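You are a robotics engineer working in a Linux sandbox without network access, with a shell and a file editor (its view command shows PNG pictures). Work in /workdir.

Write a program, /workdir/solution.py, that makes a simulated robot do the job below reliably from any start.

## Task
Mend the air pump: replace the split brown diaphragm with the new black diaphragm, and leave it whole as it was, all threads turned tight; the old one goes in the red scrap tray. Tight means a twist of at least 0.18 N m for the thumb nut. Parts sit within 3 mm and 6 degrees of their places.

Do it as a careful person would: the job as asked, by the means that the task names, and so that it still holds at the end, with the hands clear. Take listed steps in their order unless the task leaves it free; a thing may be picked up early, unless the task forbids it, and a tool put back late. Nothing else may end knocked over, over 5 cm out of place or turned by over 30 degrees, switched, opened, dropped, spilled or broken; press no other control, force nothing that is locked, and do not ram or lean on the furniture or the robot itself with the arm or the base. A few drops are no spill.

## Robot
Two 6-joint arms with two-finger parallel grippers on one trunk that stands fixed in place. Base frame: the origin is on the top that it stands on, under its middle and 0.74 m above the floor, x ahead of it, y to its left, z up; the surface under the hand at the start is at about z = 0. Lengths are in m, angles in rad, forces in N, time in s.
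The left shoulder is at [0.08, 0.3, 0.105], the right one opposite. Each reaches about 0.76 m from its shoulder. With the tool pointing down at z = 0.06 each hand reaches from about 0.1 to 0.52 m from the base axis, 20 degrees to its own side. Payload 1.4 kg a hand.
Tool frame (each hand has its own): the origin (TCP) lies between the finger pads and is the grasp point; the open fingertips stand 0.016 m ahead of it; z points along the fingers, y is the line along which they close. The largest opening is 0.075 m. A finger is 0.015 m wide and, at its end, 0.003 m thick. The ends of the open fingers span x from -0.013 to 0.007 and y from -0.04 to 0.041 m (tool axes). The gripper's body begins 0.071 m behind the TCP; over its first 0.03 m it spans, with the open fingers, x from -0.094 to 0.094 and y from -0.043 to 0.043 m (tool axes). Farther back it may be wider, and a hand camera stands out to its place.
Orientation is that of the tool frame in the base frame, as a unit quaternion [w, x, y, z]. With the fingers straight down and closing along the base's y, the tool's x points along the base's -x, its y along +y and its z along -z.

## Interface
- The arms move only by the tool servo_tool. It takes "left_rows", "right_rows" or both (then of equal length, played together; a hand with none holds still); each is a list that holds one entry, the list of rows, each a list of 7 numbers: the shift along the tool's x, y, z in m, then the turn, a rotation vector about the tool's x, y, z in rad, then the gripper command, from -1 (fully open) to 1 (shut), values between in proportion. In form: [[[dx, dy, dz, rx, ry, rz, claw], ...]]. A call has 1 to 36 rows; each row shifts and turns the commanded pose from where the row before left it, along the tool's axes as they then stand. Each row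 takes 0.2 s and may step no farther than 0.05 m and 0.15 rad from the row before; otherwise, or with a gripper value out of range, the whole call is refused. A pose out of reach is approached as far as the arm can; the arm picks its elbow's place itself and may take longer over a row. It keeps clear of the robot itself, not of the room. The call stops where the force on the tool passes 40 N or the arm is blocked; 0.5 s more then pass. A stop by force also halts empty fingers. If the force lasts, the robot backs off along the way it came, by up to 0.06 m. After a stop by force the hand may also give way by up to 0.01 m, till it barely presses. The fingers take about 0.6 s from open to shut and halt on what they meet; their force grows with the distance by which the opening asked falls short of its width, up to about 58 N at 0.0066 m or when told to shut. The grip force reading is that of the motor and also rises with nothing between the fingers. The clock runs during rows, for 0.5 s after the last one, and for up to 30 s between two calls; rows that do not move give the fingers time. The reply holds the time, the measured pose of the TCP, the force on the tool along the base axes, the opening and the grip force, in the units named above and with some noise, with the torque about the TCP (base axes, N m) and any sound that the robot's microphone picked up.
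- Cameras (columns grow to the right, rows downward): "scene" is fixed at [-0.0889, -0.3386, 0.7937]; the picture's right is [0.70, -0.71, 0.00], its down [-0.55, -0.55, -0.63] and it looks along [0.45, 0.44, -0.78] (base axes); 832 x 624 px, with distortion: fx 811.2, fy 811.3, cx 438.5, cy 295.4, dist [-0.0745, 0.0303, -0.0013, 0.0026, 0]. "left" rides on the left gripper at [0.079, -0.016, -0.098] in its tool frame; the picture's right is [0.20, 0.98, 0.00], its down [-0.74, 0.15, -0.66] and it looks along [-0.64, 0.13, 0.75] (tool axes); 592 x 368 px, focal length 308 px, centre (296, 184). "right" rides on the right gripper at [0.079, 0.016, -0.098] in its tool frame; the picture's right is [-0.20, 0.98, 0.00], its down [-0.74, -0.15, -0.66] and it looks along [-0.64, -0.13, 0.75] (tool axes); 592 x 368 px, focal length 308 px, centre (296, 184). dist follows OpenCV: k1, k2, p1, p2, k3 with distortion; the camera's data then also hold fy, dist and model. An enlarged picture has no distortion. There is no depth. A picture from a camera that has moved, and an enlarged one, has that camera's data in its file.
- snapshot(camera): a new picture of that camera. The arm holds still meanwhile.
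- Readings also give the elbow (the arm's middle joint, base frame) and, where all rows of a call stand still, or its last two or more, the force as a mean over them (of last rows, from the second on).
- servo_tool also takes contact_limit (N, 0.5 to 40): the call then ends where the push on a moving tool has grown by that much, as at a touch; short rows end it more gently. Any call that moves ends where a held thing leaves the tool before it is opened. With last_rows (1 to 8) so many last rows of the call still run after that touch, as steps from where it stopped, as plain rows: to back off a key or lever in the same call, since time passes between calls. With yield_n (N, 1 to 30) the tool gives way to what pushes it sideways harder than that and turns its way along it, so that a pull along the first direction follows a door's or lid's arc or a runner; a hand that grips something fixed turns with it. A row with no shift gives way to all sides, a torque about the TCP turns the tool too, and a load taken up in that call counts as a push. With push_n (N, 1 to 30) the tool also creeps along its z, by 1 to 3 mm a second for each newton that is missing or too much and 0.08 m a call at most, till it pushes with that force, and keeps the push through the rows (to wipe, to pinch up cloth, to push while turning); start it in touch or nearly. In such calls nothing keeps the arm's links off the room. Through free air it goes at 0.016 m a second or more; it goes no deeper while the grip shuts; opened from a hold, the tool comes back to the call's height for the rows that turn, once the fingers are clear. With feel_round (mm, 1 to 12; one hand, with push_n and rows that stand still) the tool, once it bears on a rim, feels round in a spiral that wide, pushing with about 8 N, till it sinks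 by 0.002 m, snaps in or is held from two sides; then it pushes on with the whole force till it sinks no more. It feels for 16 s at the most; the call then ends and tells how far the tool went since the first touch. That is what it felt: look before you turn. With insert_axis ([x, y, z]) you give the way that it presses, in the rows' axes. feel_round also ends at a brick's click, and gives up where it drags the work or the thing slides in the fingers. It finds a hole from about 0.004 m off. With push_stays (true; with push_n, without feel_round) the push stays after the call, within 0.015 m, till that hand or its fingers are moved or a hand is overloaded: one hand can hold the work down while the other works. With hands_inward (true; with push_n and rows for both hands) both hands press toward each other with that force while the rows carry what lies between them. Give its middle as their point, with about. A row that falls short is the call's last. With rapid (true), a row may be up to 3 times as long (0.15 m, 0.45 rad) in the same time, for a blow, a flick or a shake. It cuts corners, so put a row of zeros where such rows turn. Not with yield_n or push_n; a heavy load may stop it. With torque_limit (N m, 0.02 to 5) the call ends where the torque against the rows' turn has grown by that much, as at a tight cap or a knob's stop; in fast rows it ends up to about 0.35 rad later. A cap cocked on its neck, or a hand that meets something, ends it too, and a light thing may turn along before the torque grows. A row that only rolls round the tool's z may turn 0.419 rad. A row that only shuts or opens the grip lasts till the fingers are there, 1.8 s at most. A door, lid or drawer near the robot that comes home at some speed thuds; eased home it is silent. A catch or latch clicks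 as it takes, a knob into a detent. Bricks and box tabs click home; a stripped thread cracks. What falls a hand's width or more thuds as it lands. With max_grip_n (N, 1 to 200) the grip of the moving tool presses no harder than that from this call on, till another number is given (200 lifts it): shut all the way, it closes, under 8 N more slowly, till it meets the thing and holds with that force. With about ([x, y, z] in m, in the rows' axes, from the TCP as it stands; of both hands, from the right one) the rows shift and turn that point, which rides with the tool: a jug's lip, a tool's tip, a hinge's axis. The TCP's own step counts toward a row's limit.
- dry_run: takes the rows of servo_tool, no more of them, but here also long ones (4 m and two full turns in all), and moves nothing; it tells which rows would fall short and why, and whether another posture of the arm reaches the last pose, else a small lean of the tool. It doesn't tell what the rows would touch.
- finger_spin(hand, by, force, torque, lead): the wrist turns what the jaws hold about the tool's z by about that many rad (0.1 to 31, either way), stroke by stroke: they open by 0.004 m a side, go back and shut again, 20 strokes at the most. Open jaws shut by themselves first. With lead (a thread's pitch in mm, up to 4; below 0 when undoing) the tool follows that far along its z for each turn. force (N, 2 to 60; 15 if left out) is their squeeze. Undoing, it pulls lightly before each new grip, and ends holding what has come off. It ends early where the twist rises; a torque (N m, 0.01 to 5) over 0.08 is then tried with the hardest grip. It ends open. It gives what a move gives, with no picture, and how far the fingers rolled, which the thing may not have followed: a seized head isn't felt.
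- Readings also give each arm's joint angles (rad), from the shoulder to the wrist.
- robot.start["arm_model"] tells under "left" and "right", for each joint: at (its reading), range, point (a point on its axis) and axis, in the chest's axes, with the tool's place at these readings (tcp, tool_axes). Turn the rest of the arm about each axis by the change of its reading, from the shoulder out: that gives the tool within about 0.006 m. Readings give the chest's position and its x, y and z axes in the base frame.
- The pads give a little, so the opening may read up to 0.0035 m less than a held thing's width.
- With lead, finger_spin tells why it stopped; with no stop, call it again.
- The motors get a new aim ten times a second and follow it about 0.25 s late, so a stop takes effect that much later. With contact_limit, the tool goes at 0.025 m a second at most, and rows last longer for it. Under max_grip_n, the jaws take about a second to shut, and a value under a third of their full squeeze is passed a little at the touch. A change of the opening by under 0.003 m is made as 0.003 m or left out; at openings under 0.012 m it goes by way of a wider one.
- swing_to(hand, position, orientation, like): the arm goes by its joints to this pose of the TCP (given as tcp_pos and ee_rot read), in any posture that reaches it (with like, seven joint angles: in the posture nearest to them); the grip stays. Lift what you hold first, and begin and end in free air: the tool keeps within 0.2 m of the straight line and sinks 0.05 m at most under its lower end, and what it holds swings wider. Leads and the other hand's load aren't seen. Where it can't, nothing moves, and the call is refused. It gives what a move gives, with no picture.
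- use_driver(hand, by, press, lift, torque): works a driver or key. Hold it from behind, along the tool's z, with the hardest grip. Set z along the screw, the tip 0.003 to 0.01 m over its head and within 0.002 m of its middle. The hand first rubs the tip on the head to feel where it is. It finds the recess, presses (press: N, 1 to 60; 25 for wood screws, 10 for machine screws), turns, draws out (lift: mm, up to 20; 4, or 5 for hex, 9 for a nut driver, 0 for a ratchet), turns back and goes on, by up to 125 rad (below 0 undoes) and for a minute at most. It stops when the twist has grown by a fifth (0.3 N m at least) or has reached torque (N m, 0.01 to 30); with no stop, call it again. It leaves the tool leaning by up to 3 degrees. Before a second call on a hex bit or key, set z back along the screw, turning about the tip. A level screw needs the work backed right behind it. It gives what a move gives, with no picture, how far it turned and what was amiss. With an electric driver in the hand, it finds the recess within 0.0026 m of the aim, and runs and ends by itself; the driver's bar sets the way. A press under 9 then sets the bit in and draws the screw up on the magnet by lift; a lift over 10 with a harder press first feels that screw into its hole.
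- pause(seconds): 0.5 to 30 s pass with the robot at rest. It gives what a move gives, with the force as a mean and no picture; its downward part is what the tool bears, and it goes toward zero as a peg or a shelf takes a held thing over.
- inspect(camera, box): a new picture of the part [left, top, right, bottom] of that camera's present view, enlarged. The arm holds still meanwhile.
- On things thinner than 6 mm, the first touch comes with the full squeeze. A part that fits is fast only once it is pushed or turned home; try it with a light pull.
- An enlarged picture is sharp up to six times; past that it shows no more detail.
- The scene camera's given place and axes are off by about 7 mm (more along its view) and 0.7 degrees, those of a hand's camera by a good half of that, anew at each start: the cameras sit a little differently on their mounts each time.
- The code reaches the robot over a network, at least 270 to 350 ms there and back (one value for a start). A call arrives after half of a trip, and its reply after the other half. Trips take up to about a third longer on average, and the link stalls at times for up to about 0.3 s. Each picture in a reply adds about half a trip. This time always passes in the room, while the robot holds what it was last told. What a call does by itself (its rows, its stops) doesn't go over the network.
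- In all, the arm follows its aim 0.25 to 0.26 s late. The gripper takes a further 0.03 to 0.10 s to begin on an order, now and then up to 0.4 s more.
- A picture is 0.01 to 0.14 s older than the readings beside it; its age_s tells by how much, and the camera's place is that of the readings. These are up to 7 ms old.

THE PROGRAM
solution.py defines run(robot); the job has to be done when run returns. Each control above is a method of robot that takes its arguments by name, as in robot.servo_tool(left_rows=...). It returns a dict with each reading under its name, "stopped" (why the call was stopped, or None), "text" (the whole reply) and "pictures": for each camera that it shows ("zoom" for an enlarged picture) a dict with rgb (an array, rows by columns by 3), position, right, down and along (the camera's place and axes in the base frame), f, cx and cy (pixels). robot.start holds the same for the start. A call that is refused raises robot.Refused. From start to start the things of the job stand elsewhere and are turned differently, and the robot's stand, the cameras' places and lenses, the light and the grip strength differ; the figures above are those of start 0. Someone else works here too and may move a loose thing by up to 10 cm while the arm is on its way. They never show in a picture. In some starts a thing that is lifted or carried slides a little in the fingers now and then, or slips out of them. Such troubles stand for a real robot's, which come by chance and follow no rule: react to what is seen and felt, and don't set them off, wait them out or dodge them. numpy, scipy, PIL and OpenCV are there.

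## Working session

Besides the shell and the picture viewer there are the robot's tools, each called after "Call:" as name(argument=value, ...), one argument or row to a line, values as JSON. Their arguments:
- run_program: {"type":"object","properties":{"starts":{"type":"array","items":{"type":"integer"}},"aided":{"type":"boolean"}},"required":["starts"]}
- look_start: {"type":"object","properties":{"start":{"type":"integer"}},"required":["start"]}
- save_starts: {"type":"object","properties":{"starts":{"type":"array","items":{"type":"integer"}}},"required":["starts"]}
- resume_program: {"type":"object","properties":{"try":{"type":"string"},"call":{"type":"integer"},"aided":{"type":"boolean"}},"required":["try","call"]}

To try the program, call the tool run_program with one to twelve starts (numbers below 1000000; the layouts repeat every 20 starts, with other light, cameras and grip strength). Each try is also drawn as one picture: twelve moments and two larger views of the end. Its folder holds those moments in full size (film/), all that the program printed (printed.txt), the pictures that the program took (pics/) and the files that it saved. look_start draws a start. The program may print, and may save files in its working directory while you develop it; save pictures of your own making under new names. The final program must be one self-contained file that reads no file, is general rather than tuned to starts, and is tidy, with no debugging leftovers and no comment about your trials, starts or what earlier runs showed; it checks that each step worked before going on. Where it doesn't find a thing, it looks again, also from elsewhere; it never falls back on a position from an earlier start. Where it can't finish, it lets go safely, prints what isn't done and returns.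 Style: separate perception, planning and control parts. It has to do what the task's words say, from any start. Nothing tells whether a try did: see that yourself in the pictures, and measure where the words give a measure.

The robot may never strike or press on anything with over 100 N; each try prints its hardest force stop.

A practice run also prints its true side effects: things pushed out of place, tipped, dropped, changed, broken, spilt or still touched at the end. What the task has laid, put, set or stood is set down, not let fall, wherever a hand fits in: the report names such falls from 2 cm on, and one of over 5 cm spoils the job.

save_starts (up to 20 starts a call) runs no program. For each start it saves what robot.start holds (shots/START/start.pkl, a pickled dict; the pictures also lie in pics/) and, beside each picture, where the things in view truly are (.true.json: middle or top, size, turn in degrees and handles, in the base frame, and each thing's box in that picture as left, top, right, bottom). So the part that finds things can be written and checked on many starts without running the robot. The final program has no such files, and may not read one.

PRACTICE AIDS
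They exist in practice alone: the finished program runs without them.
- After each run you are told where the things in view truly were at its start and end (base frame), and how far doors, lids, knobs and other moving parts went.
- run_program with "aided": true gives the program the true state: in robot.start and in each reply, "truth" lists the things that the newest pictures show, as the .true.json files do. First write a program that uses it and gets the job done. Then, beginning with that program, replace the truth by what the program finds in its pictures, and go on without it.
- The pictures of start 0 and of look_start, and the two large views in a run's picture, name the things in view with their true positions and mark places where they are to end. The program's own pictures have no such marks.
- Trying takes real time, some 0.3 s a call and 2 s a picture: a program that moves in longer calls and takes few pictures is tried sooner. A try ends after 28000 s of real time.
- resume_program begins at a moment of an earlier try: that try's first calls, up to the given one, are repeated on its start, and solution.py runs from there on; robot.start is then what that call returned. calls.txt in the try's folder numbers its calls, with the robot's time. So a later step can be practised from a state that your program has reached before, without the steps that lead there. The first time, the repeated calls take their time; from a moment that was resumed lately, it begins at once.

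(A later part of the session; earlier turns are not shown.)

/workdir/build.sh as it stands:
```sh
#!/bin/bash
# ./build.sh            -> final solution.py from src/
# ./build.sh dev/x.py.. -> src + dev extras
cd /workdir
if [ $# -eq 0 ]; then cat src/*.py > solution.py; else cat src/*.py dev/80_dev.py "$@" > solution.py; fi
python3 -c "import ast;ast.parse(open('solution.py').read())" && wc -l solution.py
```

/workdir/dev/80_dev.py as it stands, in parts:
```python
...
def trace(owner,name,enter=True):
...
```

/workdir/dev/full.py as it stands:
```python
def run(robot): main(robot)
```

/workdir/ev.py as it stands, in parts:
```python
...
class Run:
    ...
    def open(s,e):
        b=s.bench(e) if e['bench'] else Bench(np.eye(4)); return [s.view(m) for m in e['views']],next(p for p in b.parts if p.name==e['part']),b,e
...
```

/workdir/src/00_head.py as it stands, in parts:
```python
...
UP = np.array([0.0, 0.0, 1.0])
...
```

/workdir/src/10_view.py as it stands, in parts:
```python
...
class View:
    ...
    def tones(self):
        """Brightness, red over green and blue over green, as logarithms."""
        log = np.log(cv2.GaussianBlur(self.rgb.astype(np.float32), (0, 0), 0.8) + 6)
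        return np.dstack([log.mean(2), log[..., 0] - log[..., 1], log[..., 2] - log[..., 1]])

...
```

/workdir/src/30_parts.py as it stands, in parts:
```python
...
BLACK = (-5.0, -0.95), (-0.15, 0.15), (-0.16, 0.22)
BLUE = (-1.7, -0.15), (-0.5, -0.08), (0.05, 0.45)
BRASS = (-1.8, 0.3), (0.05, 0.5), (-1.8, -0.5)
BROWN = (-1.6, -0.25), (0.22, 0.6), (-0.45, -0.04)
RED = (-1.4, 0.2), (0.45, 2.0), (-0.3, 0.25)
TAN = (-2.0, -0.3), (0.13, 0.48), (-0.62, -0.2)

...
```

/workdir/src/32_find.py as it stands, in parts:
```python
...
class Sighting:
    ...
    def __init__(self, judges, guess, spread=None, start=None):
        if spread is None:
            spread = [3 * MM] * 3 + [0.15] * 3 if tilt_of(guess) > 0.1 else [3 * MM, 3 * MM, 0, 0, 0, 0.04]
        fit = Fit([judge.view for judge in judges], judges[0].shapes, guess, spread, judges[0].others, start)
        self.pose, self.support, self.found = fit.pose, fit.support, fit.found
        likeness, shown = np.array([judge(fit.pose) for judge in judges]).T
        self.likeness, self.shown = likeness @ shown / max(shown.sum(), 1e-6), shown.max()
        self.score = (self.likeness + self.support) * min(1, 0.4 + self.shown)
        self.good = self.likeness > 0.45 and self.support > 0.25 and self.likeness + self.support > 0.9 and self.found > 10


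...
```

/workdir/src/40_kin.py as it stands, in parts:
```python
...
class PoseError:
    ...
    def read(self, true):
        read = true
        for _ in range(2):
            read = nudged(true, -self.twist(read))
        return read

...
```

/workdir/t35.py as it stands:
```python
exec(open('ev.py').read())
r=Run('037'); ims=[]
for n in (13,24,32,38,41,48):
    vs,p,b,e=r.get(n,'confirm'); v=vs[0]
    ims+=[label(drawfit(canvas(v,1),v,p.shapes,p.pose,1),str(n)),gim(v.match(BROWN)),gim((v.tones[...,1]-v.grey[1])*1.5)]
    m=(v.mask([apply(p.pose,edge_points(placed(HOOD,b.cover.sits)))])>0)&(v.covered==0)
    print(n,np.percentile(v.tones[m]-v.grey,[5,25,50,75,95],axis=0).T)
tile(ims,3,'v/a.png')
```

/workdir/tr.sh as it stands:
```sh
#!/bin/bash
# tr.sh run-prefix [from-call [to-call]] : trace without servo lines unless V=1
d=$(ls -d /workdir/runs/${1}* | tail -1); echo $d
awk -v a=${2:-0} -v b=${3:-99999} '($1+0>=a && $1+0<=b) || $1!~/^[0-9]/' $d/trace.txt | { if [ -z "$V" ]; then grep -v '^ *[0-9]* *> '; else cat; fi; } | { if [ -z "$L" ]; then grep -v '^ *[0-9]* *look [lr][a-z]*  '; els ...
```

View /workdir/v/a.png

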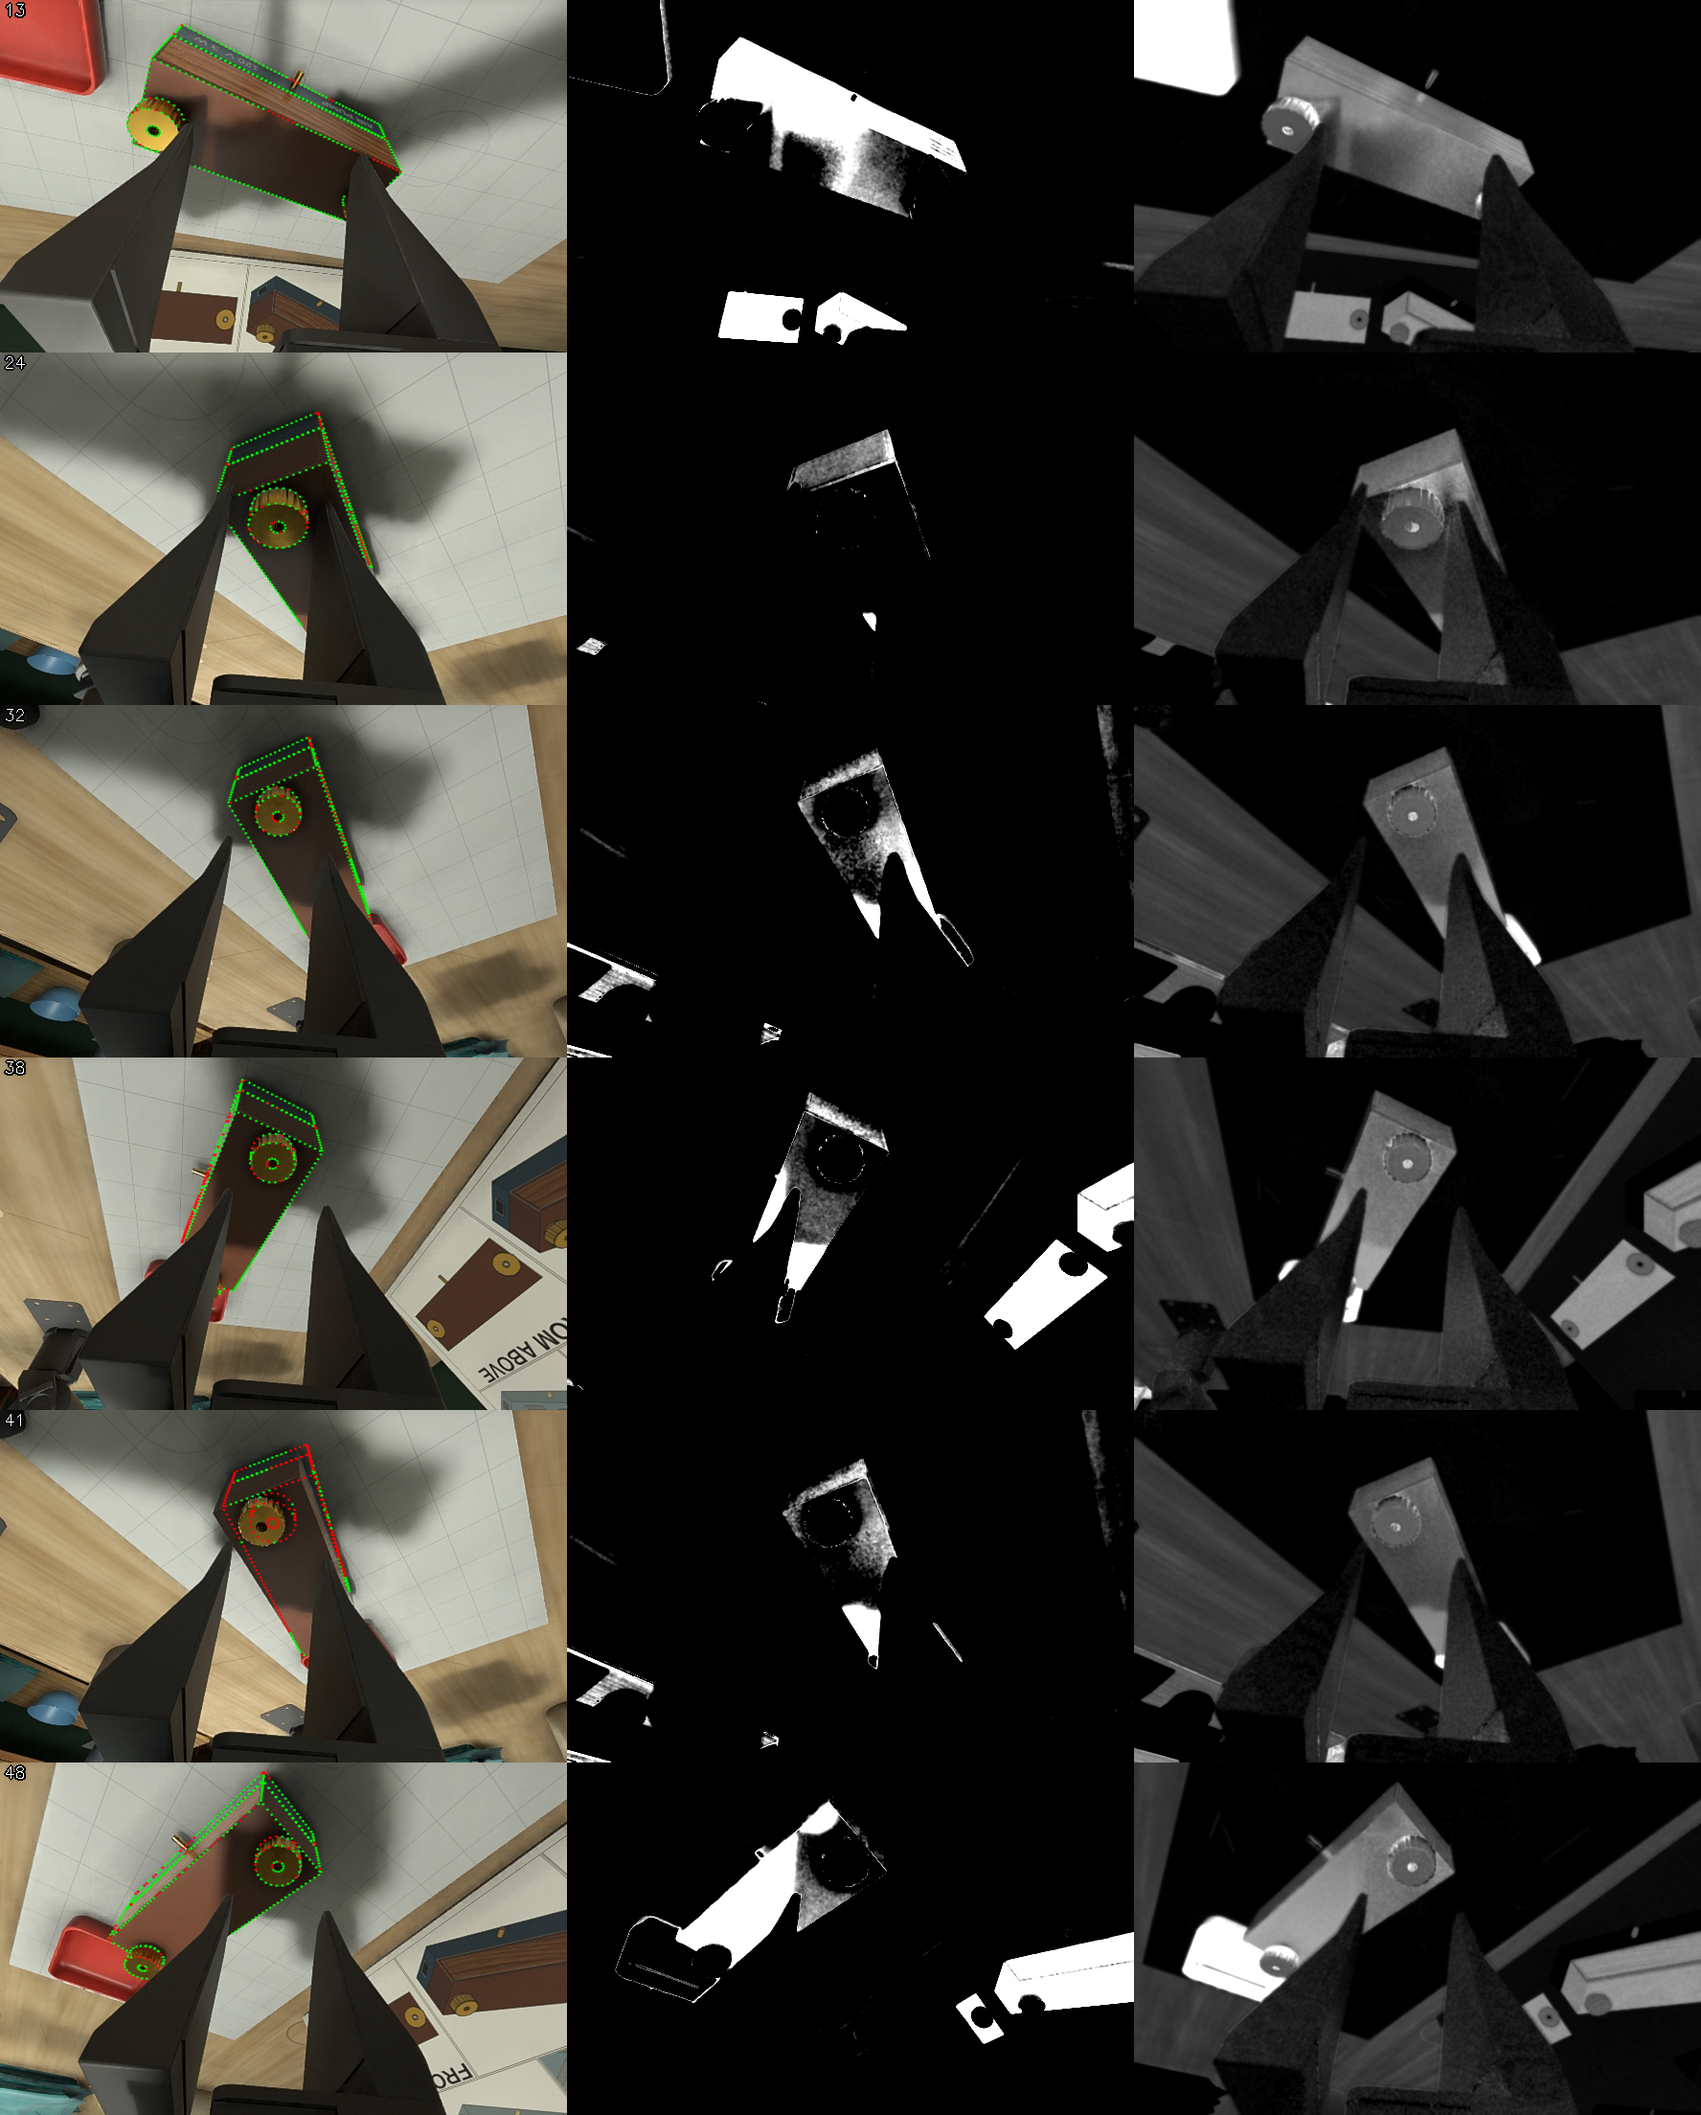

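```bash
cd /workdir && tail -3 runs/037_start4/trace.txt | cut -c1-150; python3 - <<'E'
import re
def sub(f,a,b):
    s=open(f).read(); assert a in s,(f,a); open(f,'w').write(s.replace(a,b))
sub('src/10_view.py','(0, 0), 0.8) + 6)','(0, 0), 0.8) + 3)')
sub('src/30_parts.py','BLUE = (-1.7, -0.15)','BLUE = (-3.0, -0.15)')
sub('src/30_parts.py','BRASS = (-1.8, 0.3), (0.05, 0.5), (-1.8, -0.5)','BRASS = (-2.6, 0.3), (0.05, 0.55), (-2.5, -0.55)')
sub('src/30_parts.py','BROWN = (-1.6, -0.25), (0.22, 0.6), (-0.45, -0.04)','BROWN = (-3.0, -0.25), (0.19, 0.6), (-0.45, -0.03)')
sub('src/30_parts.py','RED = (-1.4, 0.2)','RED = (-2.4, 0.2)')
sub('src/30_parts.py','TAN = (-2.0, -0.3)','TAN = (-3.0, -0.3)')
sub('src/32_find.py',"self.good = self.likeness > 0.45 and self.support > 0.25 and self.likeness + self.support > 0.9 and self.found > 10",
"""alike = self.likeness > 0.4 and self.support > 0.25 and self.likeness + self.support > 0.9 and self.found > 10
        self.good = alike or self.support > 0.6 and self.found > 100""")
E
cat > sub.py <<'E'
def sub(f,a,b,n=1):
    import glob
    f=glob.glob(f'/workdir/src/{f}*')[0] if f[0].isdigit() else f
    s=open(f).read(); assert s.count(a)>=1,('missing',f,a); assert n!=1 or s.count(a)==1,('multiple',f,a); open(f,'w').write(s.replace(a,b))
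E
python3 t35.py >/dev/null; ./build.sh dev/full.py
```

```text
  68 > l 36r [286.  300.1 171.8] F [ 0.6 -0.4 -0.1] Mz -0.03 gap 40.9  
  69 > l 2r [286.  300.  171.8] F [-0.5 -0.7  0.3] Mz -0.04 gap 40.9  
  69 === END 0 real 121s cpu 21s
2379 solution.py
```

Call:
run_program(
  starts=[4,12,5],
  aided=true,
)

```text
start 4: the program ran to its end; ended at 774 s after 417 calls; force stops 0; side effects: ap old is still touched; picture: runs/038_start4/film.png
truly, at the start (base frame, m): air pump chassis middle [0.281, 0.032, 0.043], turned -105.0 degrees; air pump cover middle [0.281, 0.032, 0.049], turned -105.0 degrees; new black diaphragm middle [0.191, 0.235, 0.022], turned -74.0 degrees; thumb nut middle [0.298, 0.095, 0.075], turned -105.0 degrees; thumb nut middle [0.264, -0.032, 0.075], turned -105.0 degrees; scrap top [0.238, -0.127, 0.013], turned -93.0 degrees; grey project board middle [0.309, 0.085, 0.005], turned -93.0 degrees; red scrap tray middle [0.238, -0.127, 0.02], turned -93.0 degrees; air pump leaflet middle [0.583, 0.093, 0.133], turned -90.0 degrees; orange towel middle [0.389, 0.569, 0.022], its own corners [[0.479, 0.58, 0.003], [0.396, 0.669, 0.003], [0.305, 0.68, 0.022], [0.308, 0.441, 0.005]], 30% lying open; cream laundry basket middle [0.54, -0.635, 0.045], turned 90.0 degrees; teal t-shirt middle [0.544, -0.658, 0.046], its own corners (two of the hem, then the upper outer ends) [[0.662, -0.655, 0.007], [0.533, -0.676, 0.005], [0.63, -0.528, 0.006], [0.622, -0.722, 0.005]], the middle of its top edge [0.428, -0.627, 0.007], 13% lying open
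truly, at the end (base frame, m): air pump chassis middle [0.279, 0.031, 0.043], turned -104.0 degrees; magnet arm middle [0.269, 0.326, 0.014], turned 27.0 degrees; air pump cover middle [0.382, -0.1, 0.027], turned -93.0 degrees; new black diaphragm middle [0.191, 0.235, 0.022], turned -74.0 degrees; thumb nut middle [0.288, 0.206, 0.017], turned -24.0 degrees; thumb nut middle [0.346, 0.264, 0.017], turned -20.0 degrees; split brown diaphragm middle [0.198, 0.092, 0.108], turned 115.0 degrees; scrap top [0.238, -0.127, 0.013], turned -93.0 degrees; grey project board middle [0.309, 0.084, 0.005], turned -93.0 degrees; red scrap tray middle [0.238, -0.127, 0.02], turned -93.0 degrees; air pump leaflet middle [0.583, 0.093, 0.133], turned -90.0 degrees; folded teal t-shirt middle [0.129, -0.669, 0.029], turned -89.0 degrees; cream laundry basket middle [0.54, -0.635, 0.045], turned 90.0 degrees
                                                                                                                                                                                                                                                                                                                                                                                                                                                                                                                                                                                                                                                                                                                                                                                                                                                                                                                                                                                                                                                                                                                                                                                                                                                                                                                                                                                                                                                                                                                                                  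                                                                                                                                                                                                                                                                                                                                                                                                                                                                                                                                                                                                                                                                                                                                                                                                                                                                                                                                                                                                                                                .

start 12: the program ran to its end; ended at 520 s after 295 calls; force stops 0; side effects: ap arm is still touched; picture: runs/038_start12/film.png
truly, at the start (base frame, m): air pump chassis middle [0.357, -0.276, 0.043], turned -61.0 degrees; air pump cover middle [0.357, -0.276, 0.049], turned -61.0 degrees; thumb nut middle [0.325, -0.219, 0.075], turned -61.0 degrees; thumb nut middle [0.389, -0.334, 0.075], turned -61.0 degrees; scrap top [0.291, -0.438, 0.013], turned -91.0 degrees; orange towel middle [0.439, 0.269, 0.022], its own corners [[0.529, 0.28, 0.003], [0.446, 0.369, 0.003], [0.355, 0.38, 0.022], [0.358, 0.141, 0.005]], 30% lying open; grey project board middle [0.354, -0.224, 0.005], turned -91.0 degrees; red scrap tray middle [0.291, -0.438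, 0.02], turned -91.0 degrees; air pump leaflet middle [0.632, -0.148, 0.133], turned -86.0 degrees
truly, at the end (base frame, m): air pump chassis middle [0.357, -0.277, 0.043], turned -61.0 degrees; magnet arm middle [0.356, -0.276, 0.103], turned -61.0 degrees; air pump cover middle [0.41, -0.132, 0.027], turned -60.0 degrees; thumb nut middle [0.3, -0.13, 0.017], turned -12.0 degrees; thumb nut middle [0.244, -0.191, 0.017], turned -113.0 degrees; split brown diaphragm middle [0.351, -0.267, 0.044], turned -61.0 degrees; scrap top [0.291, -0.438, 0.013], turned -91.0 degrees; grey project board middle [0.354, -0.224, 0.005], turned -91.0 degrees; red scrap tray middle [0.291, -0.438, 0.02], turned -91.0 degrees; orange towel middle [0.439, 0.269, 0.022], its own corners [[0.529, 0.28, 0.003], [0.446, 0.369, 0.003], [0.355, 0.38, 0.022], [0.358, 0.141, 0.005]], 30% lying open; air pump leaflet middle [0.632, -0.148, 0.133], turned -86.0 degrees
                                                                                                                                                                                                                                                                                                                                                                                                                                                                                                                                                                                                                                                                                                                                                                                                                                                                                                                                                                                                                                                                                                                                                                                                                                                                                                                                                                                                                                                                                          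                                                                                                                                                                                                                                                                                                                                                                                                                                                                                                                                                                                                                                                                                                                                                                                                                                                                                                                                                                                                                                                                                                        .

start 5: the program ran to its end; ended at 700 s after 404 calls; force stops 0; side effects: ap arm is still touched; picture: runs/038_start5/film.png
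truly, at the start (base frame, m): air pump chassis middle [0.351, 0.107, 0.043], turned -33.0 degrees; air pump cover middle [0.351, 0.107, 0.049], turned -33.0 degrees; new black diaphragm middle [0.163, 0.25, 0.018], turned 80.0 degrees; thumb nut middle [0.295, 0.143, 0.075], turned -33.0 degrees; thumb nut middle [0.406, 0.071, 0.075], turned -33.0 degrees; scrap top [0.26, -0.115, 0.013], turned -90.0 degrees; grey project board middle [0.32, 0.1, 0.005], turned -90.0 degrees; red scrap tray middle [0.26, -0.115, 0.02], turned -90.0 degrees; air pump leaflet middle [0.584, 0.097, 0.133], turned -89.0 degrees; orange towel middle [0.389, 0.569, 0.022], its own corners [[0.479, 0.58, 0.003], [0.396, 0.669, 0.003], [0.305, 0.68, 0.022], [0.308, 0.441, 0.005]], 30% lying open; cream laundry basket middle [0.54, -0.635, 0.045], turned 90.0 degrees; teal t-shirt middle [0.544, -0.658, 0.046], its own corners (two of the hem, then the upper outer ends) [[0.662, -0.655, 0.007], [0.533, -0.676, 0.005], [0.63, -0.528, 0.006], [0.622, -0.722, 0.005]], the middle of its top edge [0.428, -0.627, 0.007], 13% lying open
truly, at the end (base frame, m): air pump chassis middle [0.352, 0.105, 0.043], turned -32.0 degrees; magnet arm middle [0.349, 0.107, 0.104], turned -32.0 degrees; air pump cover middle [0.267, 0.34, 0.027], turned 0.0 degrees; new black diaphragm middle [0.163, 0.25, 0.018], turned 80.0 degrees; thumb nut middle [0.292, 0.251, 0.017], turned 44.0 degrees; thumb nut middle [0.374, 0.28, 0.017], turned -162.0 degrees; split brown diaphragm middle [0.342, 0.112, 0.044], turned -32.0 degrees; scrap top [0.26, -0.115, 0.013], turned -90.0 degrees; grey project board middle [0.32, 0.1, 0.005], turned -90.0 degrees; air pump leaflet middle [0.584, 0.097, 0.133], turned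 -89.0 degrees; red scrap tray middle [0.26, -0.115, 0.02], turned -90.0 degrees; cream laundry basket middle [0.54, -0.635, 0.045], turned 90.0 degrees
                                                                                                                                                                                                                                                                                                                                                                                                                                                                                                                                                                                                                                                                                                                                                                                                                                                                                                                                                                                                                                                                                                                                                                                                                                                                                                                                                                                                                                                                                                                                                                                                                                                                                                                                                                                                                                                                                                                                                                                                                                                                                                                                                                                                                                                                                                                                       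                                                                                                                                                                                                                                                           .
```

```bash
cd /workdir && cat > st.sh <<'E'
#!/bin/bash
# st.sh RUN : step/trouble summary of all starts in a run
for d in /workdir/runs/${1}*; do echo "## $(basename $d)"; grep -E '!!!|CRASH|GAVE UP|=== END|Error|Refused' $d/trace.txt | sed 's/  */ /g; s/!!! Trouble: //' | cut -c1-${W:-130} | head -${N:-14}; grep '=== STEP' $d/trace.txt | awk '{printf "%s:%s ",$4,$1}'; echo; done
E
chmod +x st.sh; ./st.sh 038; ./tr.sh 038_start4 13 | grep -v -E 'confirm pump L0.[5-9]|off seat|sight_seated thumb nut . -> L0.[7-9]' | head -150
```

```text
## 038_start12
 256 the new diaphragm has moved.
 294 the right hand has no place for the lever.
 295 the right hand has no place for the lever.
 295 the right hand has no place for the lever.
 295 the right hand has no place for the lever.
 295 the right hand has no place for the lever.
 295 the right hand has no place for the lever.
 295 the right hand has no place for the lever.
 295 the right hand has no place for the lever.
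 295 GAVE UP the right hand has no place for the lever
 295 the right hand has no place for the lever.
 295 the right hand has no place for the lever.
 295 the right hand has no place for the lever.
 295 the right hand has no place for the lever.
0:13 1:129 2:264 3:284 
## 038_start4
 251 the new diaphragm is not to be seen where it was.
 353 the lever is not to be seen where it was.
 357 the lever has moved.
 397 the lever is not to be seen where it was.
 416 the left hand has no place for the old diaphragm.
 417 the left hand has no place for the old diaphragm.
 417 the left hand has no place for the old diaphragm.
 417 the left hand has no place for the old diaphragm.
 417 the left hand has no place for the old diaphragm.
 417 GAVE UP the left hand has no place for the old diaphragm
 417 the left hand has no place for the old diaphragm.
 417 the left hand has no place for the old diaphragm.
 417 the left hand has no place for the old diaphragm.
 417 the left hand has no place for the old diaphragm.
0:13 1:122 2:260 3:291 4:312 
## 038_start5
 403 the left hand has no place for the lever.
 404 the left hand has no place for the lever.
 404 the left hand has no place for the lever.
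 404 the left hand has no place for the lever.
 404 the left hand has no place for the lever.
 404 the left hand has no place for the lever.
 404 the left hand has no place for the lever.
 404 the left hand has no place for the lever.
 404 GAVE UP the left hand has no place for the lever
 404 the left hand has no place for the lever.
 404 the left hand has no place for the lever.
 404 the left hand has no place for the lever.
 404 the left hand has no place for the lever.
 404 the left hand has no place for the lever.
0:25 1:137 2:372 3:391 
/workdir/runs/038_start4
  13 search pump -> L0.90 S0.88 n304 v0.91 (277.2,31.7,9.0) y74.3 t0.0 
  13 = -> left [1.3s]
  13 === STEP 0 take off the thumb nut 1 real 22s cpu 4s
  13 unscrew thumb nut 1
  13 plan_strokes thumb nut 1 left -> strokes left c0.0 -141..59 lean0 
  13 approach left thumb nut 1 (295.1,95.2,86.5) y63.9 t180.0
  26 twist left
  32 = -> 0.12 
  38 twist left
  44 = -> 0.06 
  84 sight_seated thumb nut 1 -> L1.00 S0.72 n64 v0.91 (295.5,95.4,71.1) y-105.6 t0.9 
 112 lift_nut left thumb nut 1
 114 sight_held thumb nut 1 (296.9,95.0,99.2) y-121.4 t179.3 (0.8,0.1,19.1) y180.0 t179.5 -> L0.81 S0.76 n44 v0.87 (296.7,94.8,99.1) y-121.5 t177.1 
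 114 slid [0.2 0.1 0.1 -0.1 3.1 0.]
 114 pump_stays_down thumb nut 1 -> True 
 115 = -> True 
 115 park thumb nut 1
 115 reach_for left -> reach c0.3 (286.2,205.8,9.0) y-93.6 t0.0 tool[-93.6 -3.5 -0.5] 
 115 set_down left reach c0.3 (286.2,205.8,9.0) y-93.6 t0.0 tool[-93.6 -3.5 -0.5] 0.025
 117 sight_held thumb nut 1 (286.7,203.3,56.3) y86.2 t176.1 (2.0,0.2,19.2) y180.0 t176.5 -> L0.47 S0.85 n48 v0.88 (286.8,201.6,54.7) y86.2 t175.1 
 117 slid [-1.6 0.2 1.7 -0. -1. 0.]
 122 confirm thumb nut 1 L0.88 S0.77 n61 v1.00 (286.2,206.4,9.0) y-93.6 t0.0 d [0. 0.7 0.]
 122 === STEP 1 take off the thumb nut 2 real 223s cpu 11s
 122 unscrew thumb nut 2
 122 plan_strokes thumb nut 2 left -> strokes left c0.4 -159..41 lean4 
 122 approach left thumb nut 2 (259.6,-31.5,86.5) y121.0 t176.0
 136 twist left
 142 = -> 0.17 
 149 twist left
 155 = -> 0.08 
 162 twist left
 168 = -> 0.08 
 176 twist left
 182 = -> 0.11 
 245 lift_nut left thumb nut 2
 247 sight_held thumb nut 2 (258.8,-33.7,99.1) y-139.3 t175.8 (2.9,-0.0,20.0) y-180.0 t175.7 -> L0.88 S0.86 n47 v0.86 (259.5,-33.1,99.7) y-139.3 t178.4 
 247 slid [-1. 0.1 -0.5 -0. 2.6 0.]
 247 pump_stays_down thumb nut 2 -> True 
 248 = -> True 
 248 park thumb nut 2
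 248 reach_for left -> reach c0.6 (344.9,262.2,9.0) y-93.6 t0.0 tool[-93.6 -6.9 0.2] 
 248 set_down left reach c0.6 (344.9,262.2,9.0) y-93.6 t0.0 tool[-93.6 -6.9 0.2] 0.025
 251 sight_held thumb nut 2 (346.0,261.3,55.1) y86.4 t173.0 (2.8,0.0,19.3) y-180.0 t173.1 -> L0.88 S0.79 n44 v0.88 (346.1,259.5,53.1) y86.4 t172.4 
 251 slid [-1.6 0.2 2.2 -0. -0.7 0.]
 251 confirm new diaphragm L0.02 S0.00 n0 v0.00 BAD (192.5,231.9,27.3) y-31.3 t133.9 d [0. -0. 0.]
 251 search new diaphragm -> None 
 251 !!! Trouble: the new diaphragm is not to be seen where it was.
 251 make_safe 
 252 find_lost 
 253 overview True (306.0,84.3,0.0) y-93.6 t0.0 [5.09 0.02 -0.09]
 253 search new diaphragm -> L0.89 S0.65 n25 v1.00 (192.4,232.1,27.3) y-31.3 t132.8 
 253 park thumb nut 2
 253 reach_for left -> reach c0.6 (344.9,262.2,9.0) y-93.6 t0.0 tool[-93.6 -6.2 0.2] 
 253 set_down left reach c0.6 (344.9,262.2,9.0) y-93.6 t0.0 tool[-93.6 -6.2 0.2] 0.025
 255 sight_held thumb nut 2 (345.6,263.5,59.3) y86.7 t173.3 (1.0,0.2,21.5) y-180.0 t173.8 -> L0.88 S0.86 n49 v0.88 (345.8,262.5,58.1) y86.6 t172.5 
 255 slid [-0.9 0.2 1.3 -0. -0.8 0.]
 260 confirm thumb nut 2 L0.87 S0.75 n60 v1.00 (344.8,263.5,9.0) y-93.6 t0.0 d [-0.1 1.3 0.]
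 260 === STEP 2 take off the cover real 472s cpu 18s
 260 park cover
 260 plan_transfer cover left -> transfer right c2.4 reach c1.0 (275.9,28.9,31.0) y-105.1 t0.0 tool[74.9 -6. -0.] 
 260 pick cover transfer right c2.4 reach c1.0 (275.9,28.9,31.0) y-105.1 t0.0 tool[74.9 -6. -0.]
 261 calibrate right
 268 mount [81.28 18.56 -90.77] [79.69 15.86 -98.97] 0.86
 269 count_squares (306.0,84.3,0.0) y-93.6 t0.0 -> True 
 269 approach right cover (275.6,28.0,60.0) y-105.1 t174.0
 271 sight_seated cover -> L0.98 S0.94 n134 v0.65 (275.6,30.4,31.1) y-105.0 t0.3 
 274 sight_seated cover -> L0.95 S0.94 n163 v0.63 (275.9,31.0,30.9) y-105.1 t0.3 
 277 sight_seated cover -> L0.88 S0.91 n173 v0.74 (275.9,31.0,30.8) y-105.1 t0.2 
 281 sight_held cover (275.0,29.7,109.6) y-105.3 t174.6 (1.7,0.0,26.9) y-0.2 t174.3 -> L0.76 S0.95 n171 v0.81 (274.7,28.6,110.2) y-105.2 t174.3 
 281 slid [1.1 -0. -0.7 -0.2 -0.3 -0.1]
 281 reach_for right -> reach c1.3 (377.0,-100.6,9.0) y-93.6 t0.0 tool[86.1 -5.4 -0.3] 
 281 set_down right reach c1.3 (377.0,-100.6,9.0) y-93.6 t0.0 tool[86.1 -5.4 -0.3] 0.025
 283 sight_held cover (377.9,-100.3,61.9) y-94.0 t174.4 (2.6,0.1,26.2) y-0.3 t174.6 -> L0.74 S0.95 n171 v0.81 (378.0,-100.5,62.0) y-94.0 t174.5 
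 283 slid [0.1 -0. -0.1 0. 0.1 0.]
 289 confirm cover L0.78 S0.96 n161 v0.68 (376.4,-101.8,9.0) y-93.7 t0.0 d [-0.6 -1.2 -0.1]
 291 sight_seated lever -> L0.95 S0.90 n136 v0.88 (276.5,34.0,46.7) y-104.9 t3.7 
 291 === STEP 3 take out the lever real 511s cpu 22s
 291 park lever
 291 plan_transfer lever right -> transfer left c1.5 reach c0.8 (276.5,34.0,46.7) y-104.9 t3.7 tool[-104.9 -2.3 -0.1] 
 291 pick lever transfer left c1.5 reach c0.8 (276.5,34.0,46.7) y-104.9 t3.7 tool[-104.9 -2.3 -0.1]
 292 approach left lever (272.8,19.8,64.1) y75.1 t177.7
 295 sight_seated lever -> L1.00 S0.84 n133 v0.94 (276.1,34.5,48.5) y-104.5 t5.6 
 297 sight_seated lever -> L0.98 S0.82 n167 v0.94 (276.1,35.1,49.0) y-104.6 t6.8 
 299 sight_seated lever -> L0.93 S0.84 n199 v0.97 (276.2,35.1,48.9) y-104.5 t6.8 
 305 sight_held lever (272.2,19.0,98.6) y75.3 t179.0 (15.6,-0.0,17.9) y179.9 t174.1 -> L0.48 S0.82 n127 v0.71 (272.1,19.2,98.5) y75.1 t178.7 
 305 slid [0.2 -0.2 0.1 -0. 0.3 0.3]
 305 reach_for left -> reach c0.7 (266.3,327.3,9.0) y26.4 t0.0 tool[26.5 -6.2 -0.1] 
 305 set_down left reach c0.7 (266.3,327.3,9.0) y26.4 t0.0 tool[26.5 -6.2 -0.1] 0.025
 307 sight_held lever (280.9,334.6,56.4) y-153.6 t174.0 (15.9,-0.1,17.9) y-179.9 t173.8 -> L0.53 S0.83 n129 v0.71 (281.2,334.8,55.7) y-153.8 t172.8 
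 307 slid [-0.3 -0. 0.7 -0.2 -1.2 0.2]
 312 confirm lever L0.48 S0.90 n170 v1.00 (267.4,326.2,9.0) y26.6 t0.0 d [1.1 -1. 0.3]
 312 === STEP 4 pull off the old diaphragm and put it in the scrap tray real 541s cpu 24s
 312 pull_off 
 316 fits_both hold right [12. -13. 22.] [161.3 7.4 -29.1] transfer left c1.0 reach c0.0 (278.2,42.6,31.0) y75.5 t0.0 tool[75.5 20. -0.] -> True 
 316 hold_down hold right [12. -13. 22.] [161.3 7.4 -29.1]
 327 approach left old diaphragm (279.6,46.6,49.4) y-104.6 t160.0
 329 sight_seated old diaphragm -> L0.99 S0.73 n72 v0.92 (278.2,42.7,31.0) y-104.7 t0.1 
 331 sight_seated old diaphragm -> L0.98 S0.81 n90 v0.93 (278.3,42.8,30.5) y-104.5 t0.2 
 333 sight_seated old diaphragm -> L0.98 S0.79 n99 v0.96 (278.2,43.1,30.1) y-104.4 t0.0 
 351 fetch old diaphragm
 351 reach_for left -> None 
 351 park old diaphragm
 351 reach_for left -> reach c3.5 (196.3,91.2,9.0) y-153.6 t0.0 tool[-153.8 20.6 0.1] 
 351 set_down left reach c3.5 (196.3,91.2,9.0) y-153.6 t0.0 tool[-153.8 20.6 0.1] 0.025
 353 sight_held old diaphragm (191.6,91.6,52.5) y26.6 t159.5 (-2.9,-0.0,19.8) y179.8 t159.4 -> L0.94 S0.68 n73 v0.89 (191.8,91.4,52.7) y26.6 t159.8 
 353 slid [0.2 0.2 -0.1 -0.1 -0.3 -0.]
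 353 confirm lever L0.00 S0.00 n0 v0.00 BAD (267.4,326.2,9.0) y26.6 t0.0 d [0. -0. 0.]
 353 search lever -> None 
 353 !!! Trouble: the lever is not to be seen where it was.
 353 make_safe 
 354 find_lost 
 355 overview True (306.0,84.3,0.0) y-93.6 t0.0 [5.03 0.02 -0.09]
 355 search lever -> L0.84 S0.81 n78 v1.00 (267.1,326.2,9.0) y27.2 t0.0 
 355 fetch old diaphragm
 355 reach_for left -> None 
 355 park old diaphragm
 355 reach_for left -> reach c3.5 (196.3,91.2,9.0) y-153.6 t0.0 tool[-153.8 20.9 0.1] 
 355 set_down left reach c3.5 (196.3,91.2,9.0) y-153.6 t0.0 tool[-153.8 20.9 0.1] 0.025
 357 sight_held old diaphragm (193.5,88.2,56.5) y26.6 t159.0 (-2.8,0.3,19.7) y179.8 t159.1 -> L0.93 S0.68 n72 v0.89 (193.5,88.1,56.2) y26.6 t159.0 
 357 slid [-0.2 0. 0.2 -0. 0. -0.]
 357 confirm lever L0.00 S0.00 n0 v0.00 BAD (267.1,326.2,9.0) y27.2 t0.0 d [0. 0. 0.]
 357 search lever -> L0.53 S0.42 n12 v0.54 (171.1,39.1,9.0) y88.7 t0.0 
 357 !!! Trouble: the lever has moved.
 357 make_safe 
 358 find_lost 
 358 fetch old diaphragm
 358 reach_for left -> None 
 358 park old diaphragm
 358 reach_for left -> reach c4.9 (384.6,19.2,9.0) y56.4 t0.0 tool[56.2 20.9 0.] 
 358 set_down left reach c4.9 (384.6,19.2,9.0) y56.4 t0.0 tool[56.2 20.9 0.] 0.025
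 360 sight_held old diaphragm (387.8,21.9,59.4) y-124.3 t159.0 (-3.0,0.3,20.0) y179.8 t159.1 -> L0.97 S0.68 n73 v0.89 (387.7,22.0,59.0) y-124.3 t158.4 
 360 slid [-0.2 0.2 0.3 -0.1 0.6 -0.]
 366 confirm old diaphragm L0.95 S0.76 n81 v1.00 (385.4,18.2,9.0) y56.4 t0.0 d [0.8 -0.9 0.]
 366 plan_transfer old diaphragm left -> None [4.5s]
 366 park old diaphragm
 366 plan_transfer old diaphragm left -> transfer left c3.9 reach c0.0 (385.4,18.2,9.0) y71.4 t0.0 tool[71.4 -0. 0.] 
 366 pick old diaphragm transfer left c3.9 reach c0.0 (385.4,18.2,9.0) y71.4 t0.0 tool[71.4 -0. 0.]
 366 approach left old diaphragm (385.4,18.2,27.0) y-108.6 t180.0
 368 confirm old diaphragm L0.94 S0.77 n82 v1.00 (385.6,18.7,9.0) y56.4 t0.0 d [0.2 0.4 0.]
 371 confirm old diaphragm L0.96 S0.72 n85 v1.00 (385.7,18.8,9.0) y56.4 t0.0 d [0. 0.1 0.]
 373 confirm old diaphragm L0.95 S0.69 n89 v1.00 (385.7,18.8,9.0) y56.4 t0.0 d [0. 0. 0.]
 377 sight_held old diaphragm (386.4,18.0,57.8) y-109.1 t179.8 (-1.1,-0.0,17.2) y179.6 t179.9 -> L0.79 S0.29 n24 v0.54 (387.1,19.3,55.3) y-109.1 t179.5 
 377 slid [-1.4 -0.2 2.5 0. 0.3 0.]
 377 reach_for left -> reach c3.9 (384.6,19.2,9.0) y56.4 t0.0 tool[56. -0.3 0.1] 
 377 set_down left reach c3.9 (384.6,19.2,9.0) y56.4 t0.0 tool[56. -0.3 0.1] 0.025
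 379 sight_held old diaphragm (384.9,17.4,56.9) y-123.6 t179.7 (-2.5,-0.2,19.7) y179.6 t179.7 -> L0.86 S0.28 n24 v0.54 (385.3,18.0,56.2) y-123.6 t179.7 
 379 slid [-0.7 0. 0.7 0. 0.1 -0.]
 384 confirm old diaphragm L0.95 S0.79 n91 v1.00 (383.2,18.1,9.0) y56.4 t0.0 d [-1.4 -1.1 0.]
 384 plan_transfer old diaphragm left -> None [4.3s]
```

```bash
cd /workdir && ./tr.sh 038_start12 250 | grep -v -E 'confirm pump L0.[5-9]|off seat|sight_seated thumb nut . -> L0.[7-9]' | head -48; ./tr.sh 038_start5 372 | grep -v -E 'confirm pump L0.[5-9]|off seat|sight_seated thumb nut . -> L0.[7-9]' | head -36
```

```text
/workdir/runs/038_start12
 251 lift_nut right thumb nut 2
 253 sight_held thumb nut 2 (382.6,-335.2,98.7) y-86.7 t179.5 (2.5,-0.0,18.9) y-180.0 t179.9 -> L0.79 S0.81 n47 v0.84 (382.6,-334.8,99.0) y-86.7 t177.1 
 253 slid [-0.4 -0.1 -0.3 0. 2.9 -0.]
 253 pump_stays_down thumb nut 2 -> True 
 254 = -> True 
 254 park thumb nut 2
 254 reach_for right -> reach c0.6 (243.6,-74.0,9.0) y-30.9 t0.0 tool[-31. -3. 0.] 
 254 set_down right reach c0.6 (243.6,-74.0,9.0) y-30.9 t0.0 tool[-31. -3. 0.] 0.025
 256 sight_held thumb nut 2 (247.9,-76.3,55.3) y148.8 t176.5 (3.1,-0.1,18.4) y180.0 t177.0 -> L0.57 S0.84 n48 v0.87 (249.2,-77.4,53.2) y148.8 t174.9 
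 256 slid [-1.6 -0.2 2.2 0. -1.7 -0.]
 256 confirm new diaphragm L0.00 S0.00 n0 v0.37 BAD (466.2,-257.5,23.0) y142.1 t92.2 d [0. 0. 0.]
 256 search new diaphragm -> L0.62 S0.78 n68 v1.00 (247.4,-49.1,25.5) y-165.9 t143.9 
 256 !!! Trouble: the new diaphragm has moved.
 256 make_safe 
 257 find_lost 
 257 park thumb nut 2
 257 reach_for right -> reach c0.7 (241.6,-194.0,9.0) y-30.9 t0.0 tool[-31. -1.3 0.1] 
 257 set_down right reach c0.7 (241.6,-194.0,9.0) y-30.9 t0.0 tool[-31. -1.3 0.1] 0.025
 259 sight_held thumb nut 2 (243.0,-194.2,56.1) y149.1 t177.8 (1.0,-0.3,20.7) y180.0 t178.7 -> L0.60 S0.76 n44 v0.87 (243.3,-194.6,55.6) y149.1 t177.8 
 259 slid [-0.4 -0.2 0.5 0. 0. -0.]
 264 confirm thumb nut 2 L0.86 S0.76 n60 v1.00 (240.8,-191.9,9.0) y-30.9 t0.0 d [-0.8 2.1 0.]
 264 === STEP 2 take off the cover real 469s cpu 18s
 264 park cover
 264 plan_transfer cover right -> transfer right c1.3 reach c0.0 (354.4,-280.5,31.0) y-61.5 t0.0 tool[-61.5 0. 0.] 
 264 pick cover transfer right c1.3 reach c0.0 (354.4,-280.5,31.0) y-61.5 t0.0 tool[-61.5 0. 0.]
 264 approach right cover (354.4,-280.5,60.0) y118.5 t180.0
 267 sight_seated cover -> L0.98 S0.95 n131 v0.61 (354.5,-280.0,31.7) y-61.7 t0.8 
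 270 sight_seated cover -> L0.96 S0.96 n154 v0.68 (354.6,-280.1,31.5) y-61.7 t0.6 
 272 sight_seated cover -> L0.97 S0.95 n164 v0.67 (354.7,-280.5,31.2) y-61.7 t0.3 
 275 sight_held cover (353.5,-280.1,109.2) y118.3 t179.0 (-1.8,0.1,28.5) y-180.0 t179.2 -> L0.94 S0.98 n163 v0.65 (353.7,-280.3,109.2) y118.3 t178.9 
 275 slid [-0.3 0. -0.1 0.1 0. -0.]
 275 reach_for right -> reach c1.3 (407.5,-136.7,9.0) y-60.9 t0.0 tool[-61. 0.7 -0.4] 
 275 set_down right reach c1.3 (407.5,-136.7,9.0) y-60.9 t0.0 tool[-61. 0.7 -0.4] 0.025
 277 sight_held cover (406.0,-136.7,66.7) y118.8 t179.4 (-2.1,0.2,28.4) y180.0 t179.3 -> L0.88 S0.99 n163 v0.65 (406.0,-136.7,66.8) y118.7 t179.3 
 277 slid [0. 0.1 -0.1 -0. 0.1 0.]
 282 confirm cover L0.92 S0.97 n163 v0.69 (407.7,-135.1,9.0) y-60.6 t0.0 d [0.1 1.6 0.4]
 284 sight_seated lever -> L0.76 S0.78 n152 v0.81 (351.8,-276.9,47.5) y-61.2 t3.9 
 284 === STEP 3 take out the lever real 496s cpu 21s
 284 park lever
 284 plan_transfer lever right -> transfer right c1.5 reach c0.2 (351.8,-276.9,47.5) y-61.2 t3.9 tool[-61.2 3.9 0.] 
 284 pick lever transfer right c1.5 reach c0.2 (351.8,-276.9,47.5) y-61.2 t3.9 tool[-61.2 3.9 0.]
 284 approach right lever (359.5,-291.1,64.4) y118.8 t176.1
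 287 sight_seated lever -> L0.99 S0.83 n132 v0.95 (351.8,-276.4,48.2) y-61.1 t4.5 
 289 sight_seated lever -> L0.99 S0.81 n152 v0.94 (351.7,-276.2,47.6) y-61.2 t6.4 
 291 sight_seated lever -> L0.98 S0.70 n163 v0.95 (351.8,-276.1,47.9) y-61.3 t5.8 
 294 sight_held lever (361.7,-290.8,96.3) y118.6 t173.3 (15.1,-0.0,16.5) y179.8 t179.3 -> L0.67 S0.78 n106 v0.57 (362.0,-291.0,96.4) y118.6 t174.2 
 294 slid [-0.4 0.1 -0.2 0.1 -0.8 0.]
/workdir/runs/038_start5
 372 confirm thumb nut 2 L0.87 S0.83 n66 v1.00 (350.0,280.1,9.0) y-89.9 t0.0 d [-1.1 0.5 0.]
 372 === STEP 2 take off the cover real 656s cpu 22s
 372 park cover
 372 plan_transfer cover left -> transfer left c3.0 reach c0.8 (329.3,104.9,31.0) y-32.2 t0.0 tool[-32.2 -6. 0.] 
 372 pick cover transfer left c3.0 reach c0.8 (329.3,104.9,31.0) y-32.2 t0.0 tool[-32.2 -6. 0.]
 372 approach left cover (328.5,105.4,60.0) y147.8 t174.0
 375 sight_seated cover -> L0.83 S0.91 n122 v0.57 (329.0,104.8,31.3) y-32.2 t0.2 
 377 sight_seated cover -> L0.81 S0.91 n147 v0.68 (328.5,105.0,31.0) y-32.2 t0.3 
 379 sight_seated cover -> L0.87 S0.89 n161 v0.77 (328.8,104.8,30.9) y-32.1 t0.3 
 382 sight_held cover (327.1,106.4,108.4) y148.0 t174.7 (1.2,0.0,27.3) y-179.8 t174.1 -> L0.79 S0.91 n159 v0.78 (327.1,106.3,108.4) y148.5 t174.5 
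 382 slid [-0. -0. -0. 0.1 -0.2 -0.6]
 382 reach_for left -> reach c2.2 (241.0,339.5,9.0) y0.1 t0.0 tool[-0.3 -5.8 0.2] 
 382 set_down left reach c2.2 (241.0,339.5,9.0) y0.1 t0.0 tool[-0.3 -5.8 0.2] 0.025
 384 sight_held cover (240.0,339.3,66.9) y179.5 t174.1 (1.1,-0.1,27.3) y179.7 t174.2 -> L0.81 S0.92 n162 v0.78 (239.9,339.3,67.0) y179.5 t174.2 
 384 slid [0.1 -0. -0.1 0. 0.1 0.]
 389 confirm cover L0.85 S0.90 n158 v0.81 (243.1,339.7,9.0) y-0.4 t0.0 d [2.2 0.1 -0.5]
 391 sight_seated lever -> L0.98 S0.86 n130 v0.84 (325.1,106.5,46.8) y-30.9 t2.5 
 391 === STEP 3 take out the lever real 685s cpu 25s
 391 park lever
 391 plan_transfer lever left -> transfer left c1.5 reach c0.5 (325.1,106.5,46.8) y-30.9 t2.5 tool[-30.9 -9.5 -0.] 
 391 pick lever transfer left c1.5 reach c0.5 (325.1,106.5,46.8) y-30.9 t2.5 tool[-30.9 -9.5 -0.]
 391 approach left lever (336.0,100.0,64.7) y149.1 t170.5
 394 sight_seated lever -> L1.00 S0.87 n133 v0.97 (324.9,106.7,48.3) y-31.7 t4.5 
 396 sight_seated lever -> L0.98 S0.89 n186 v0.96 (324.4,106.8,48.7) y-31.7 t4.8 
 398 sight_seated lever -> L0.97 S0.82 n220 v0.96 (324.3,106.8,48.0) y-31.6 t5.4 
 403 sight_held lever (336.0,99.3,95.9) y148.1 t174.1 (15.9,-0.0,14.9) y180.0 t168.1 -> L0.43 S0.73 n127 v0.65 (336.3,98.9,96.0) y148.0 t173.5 
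 403 slid [-0.5 -0.2 -0.1 -0. -0.6 0.2]
 403 reach_for left -> None 
 403 !!! Trouble: the left hand has no place for the lever.
 403 make_safe 
 404 find_lost 
 404 park lever
 404 reach_for left -> None 
 404 !!! Trouble: the left hand has no place for the lever.
 404 make_safe 
```

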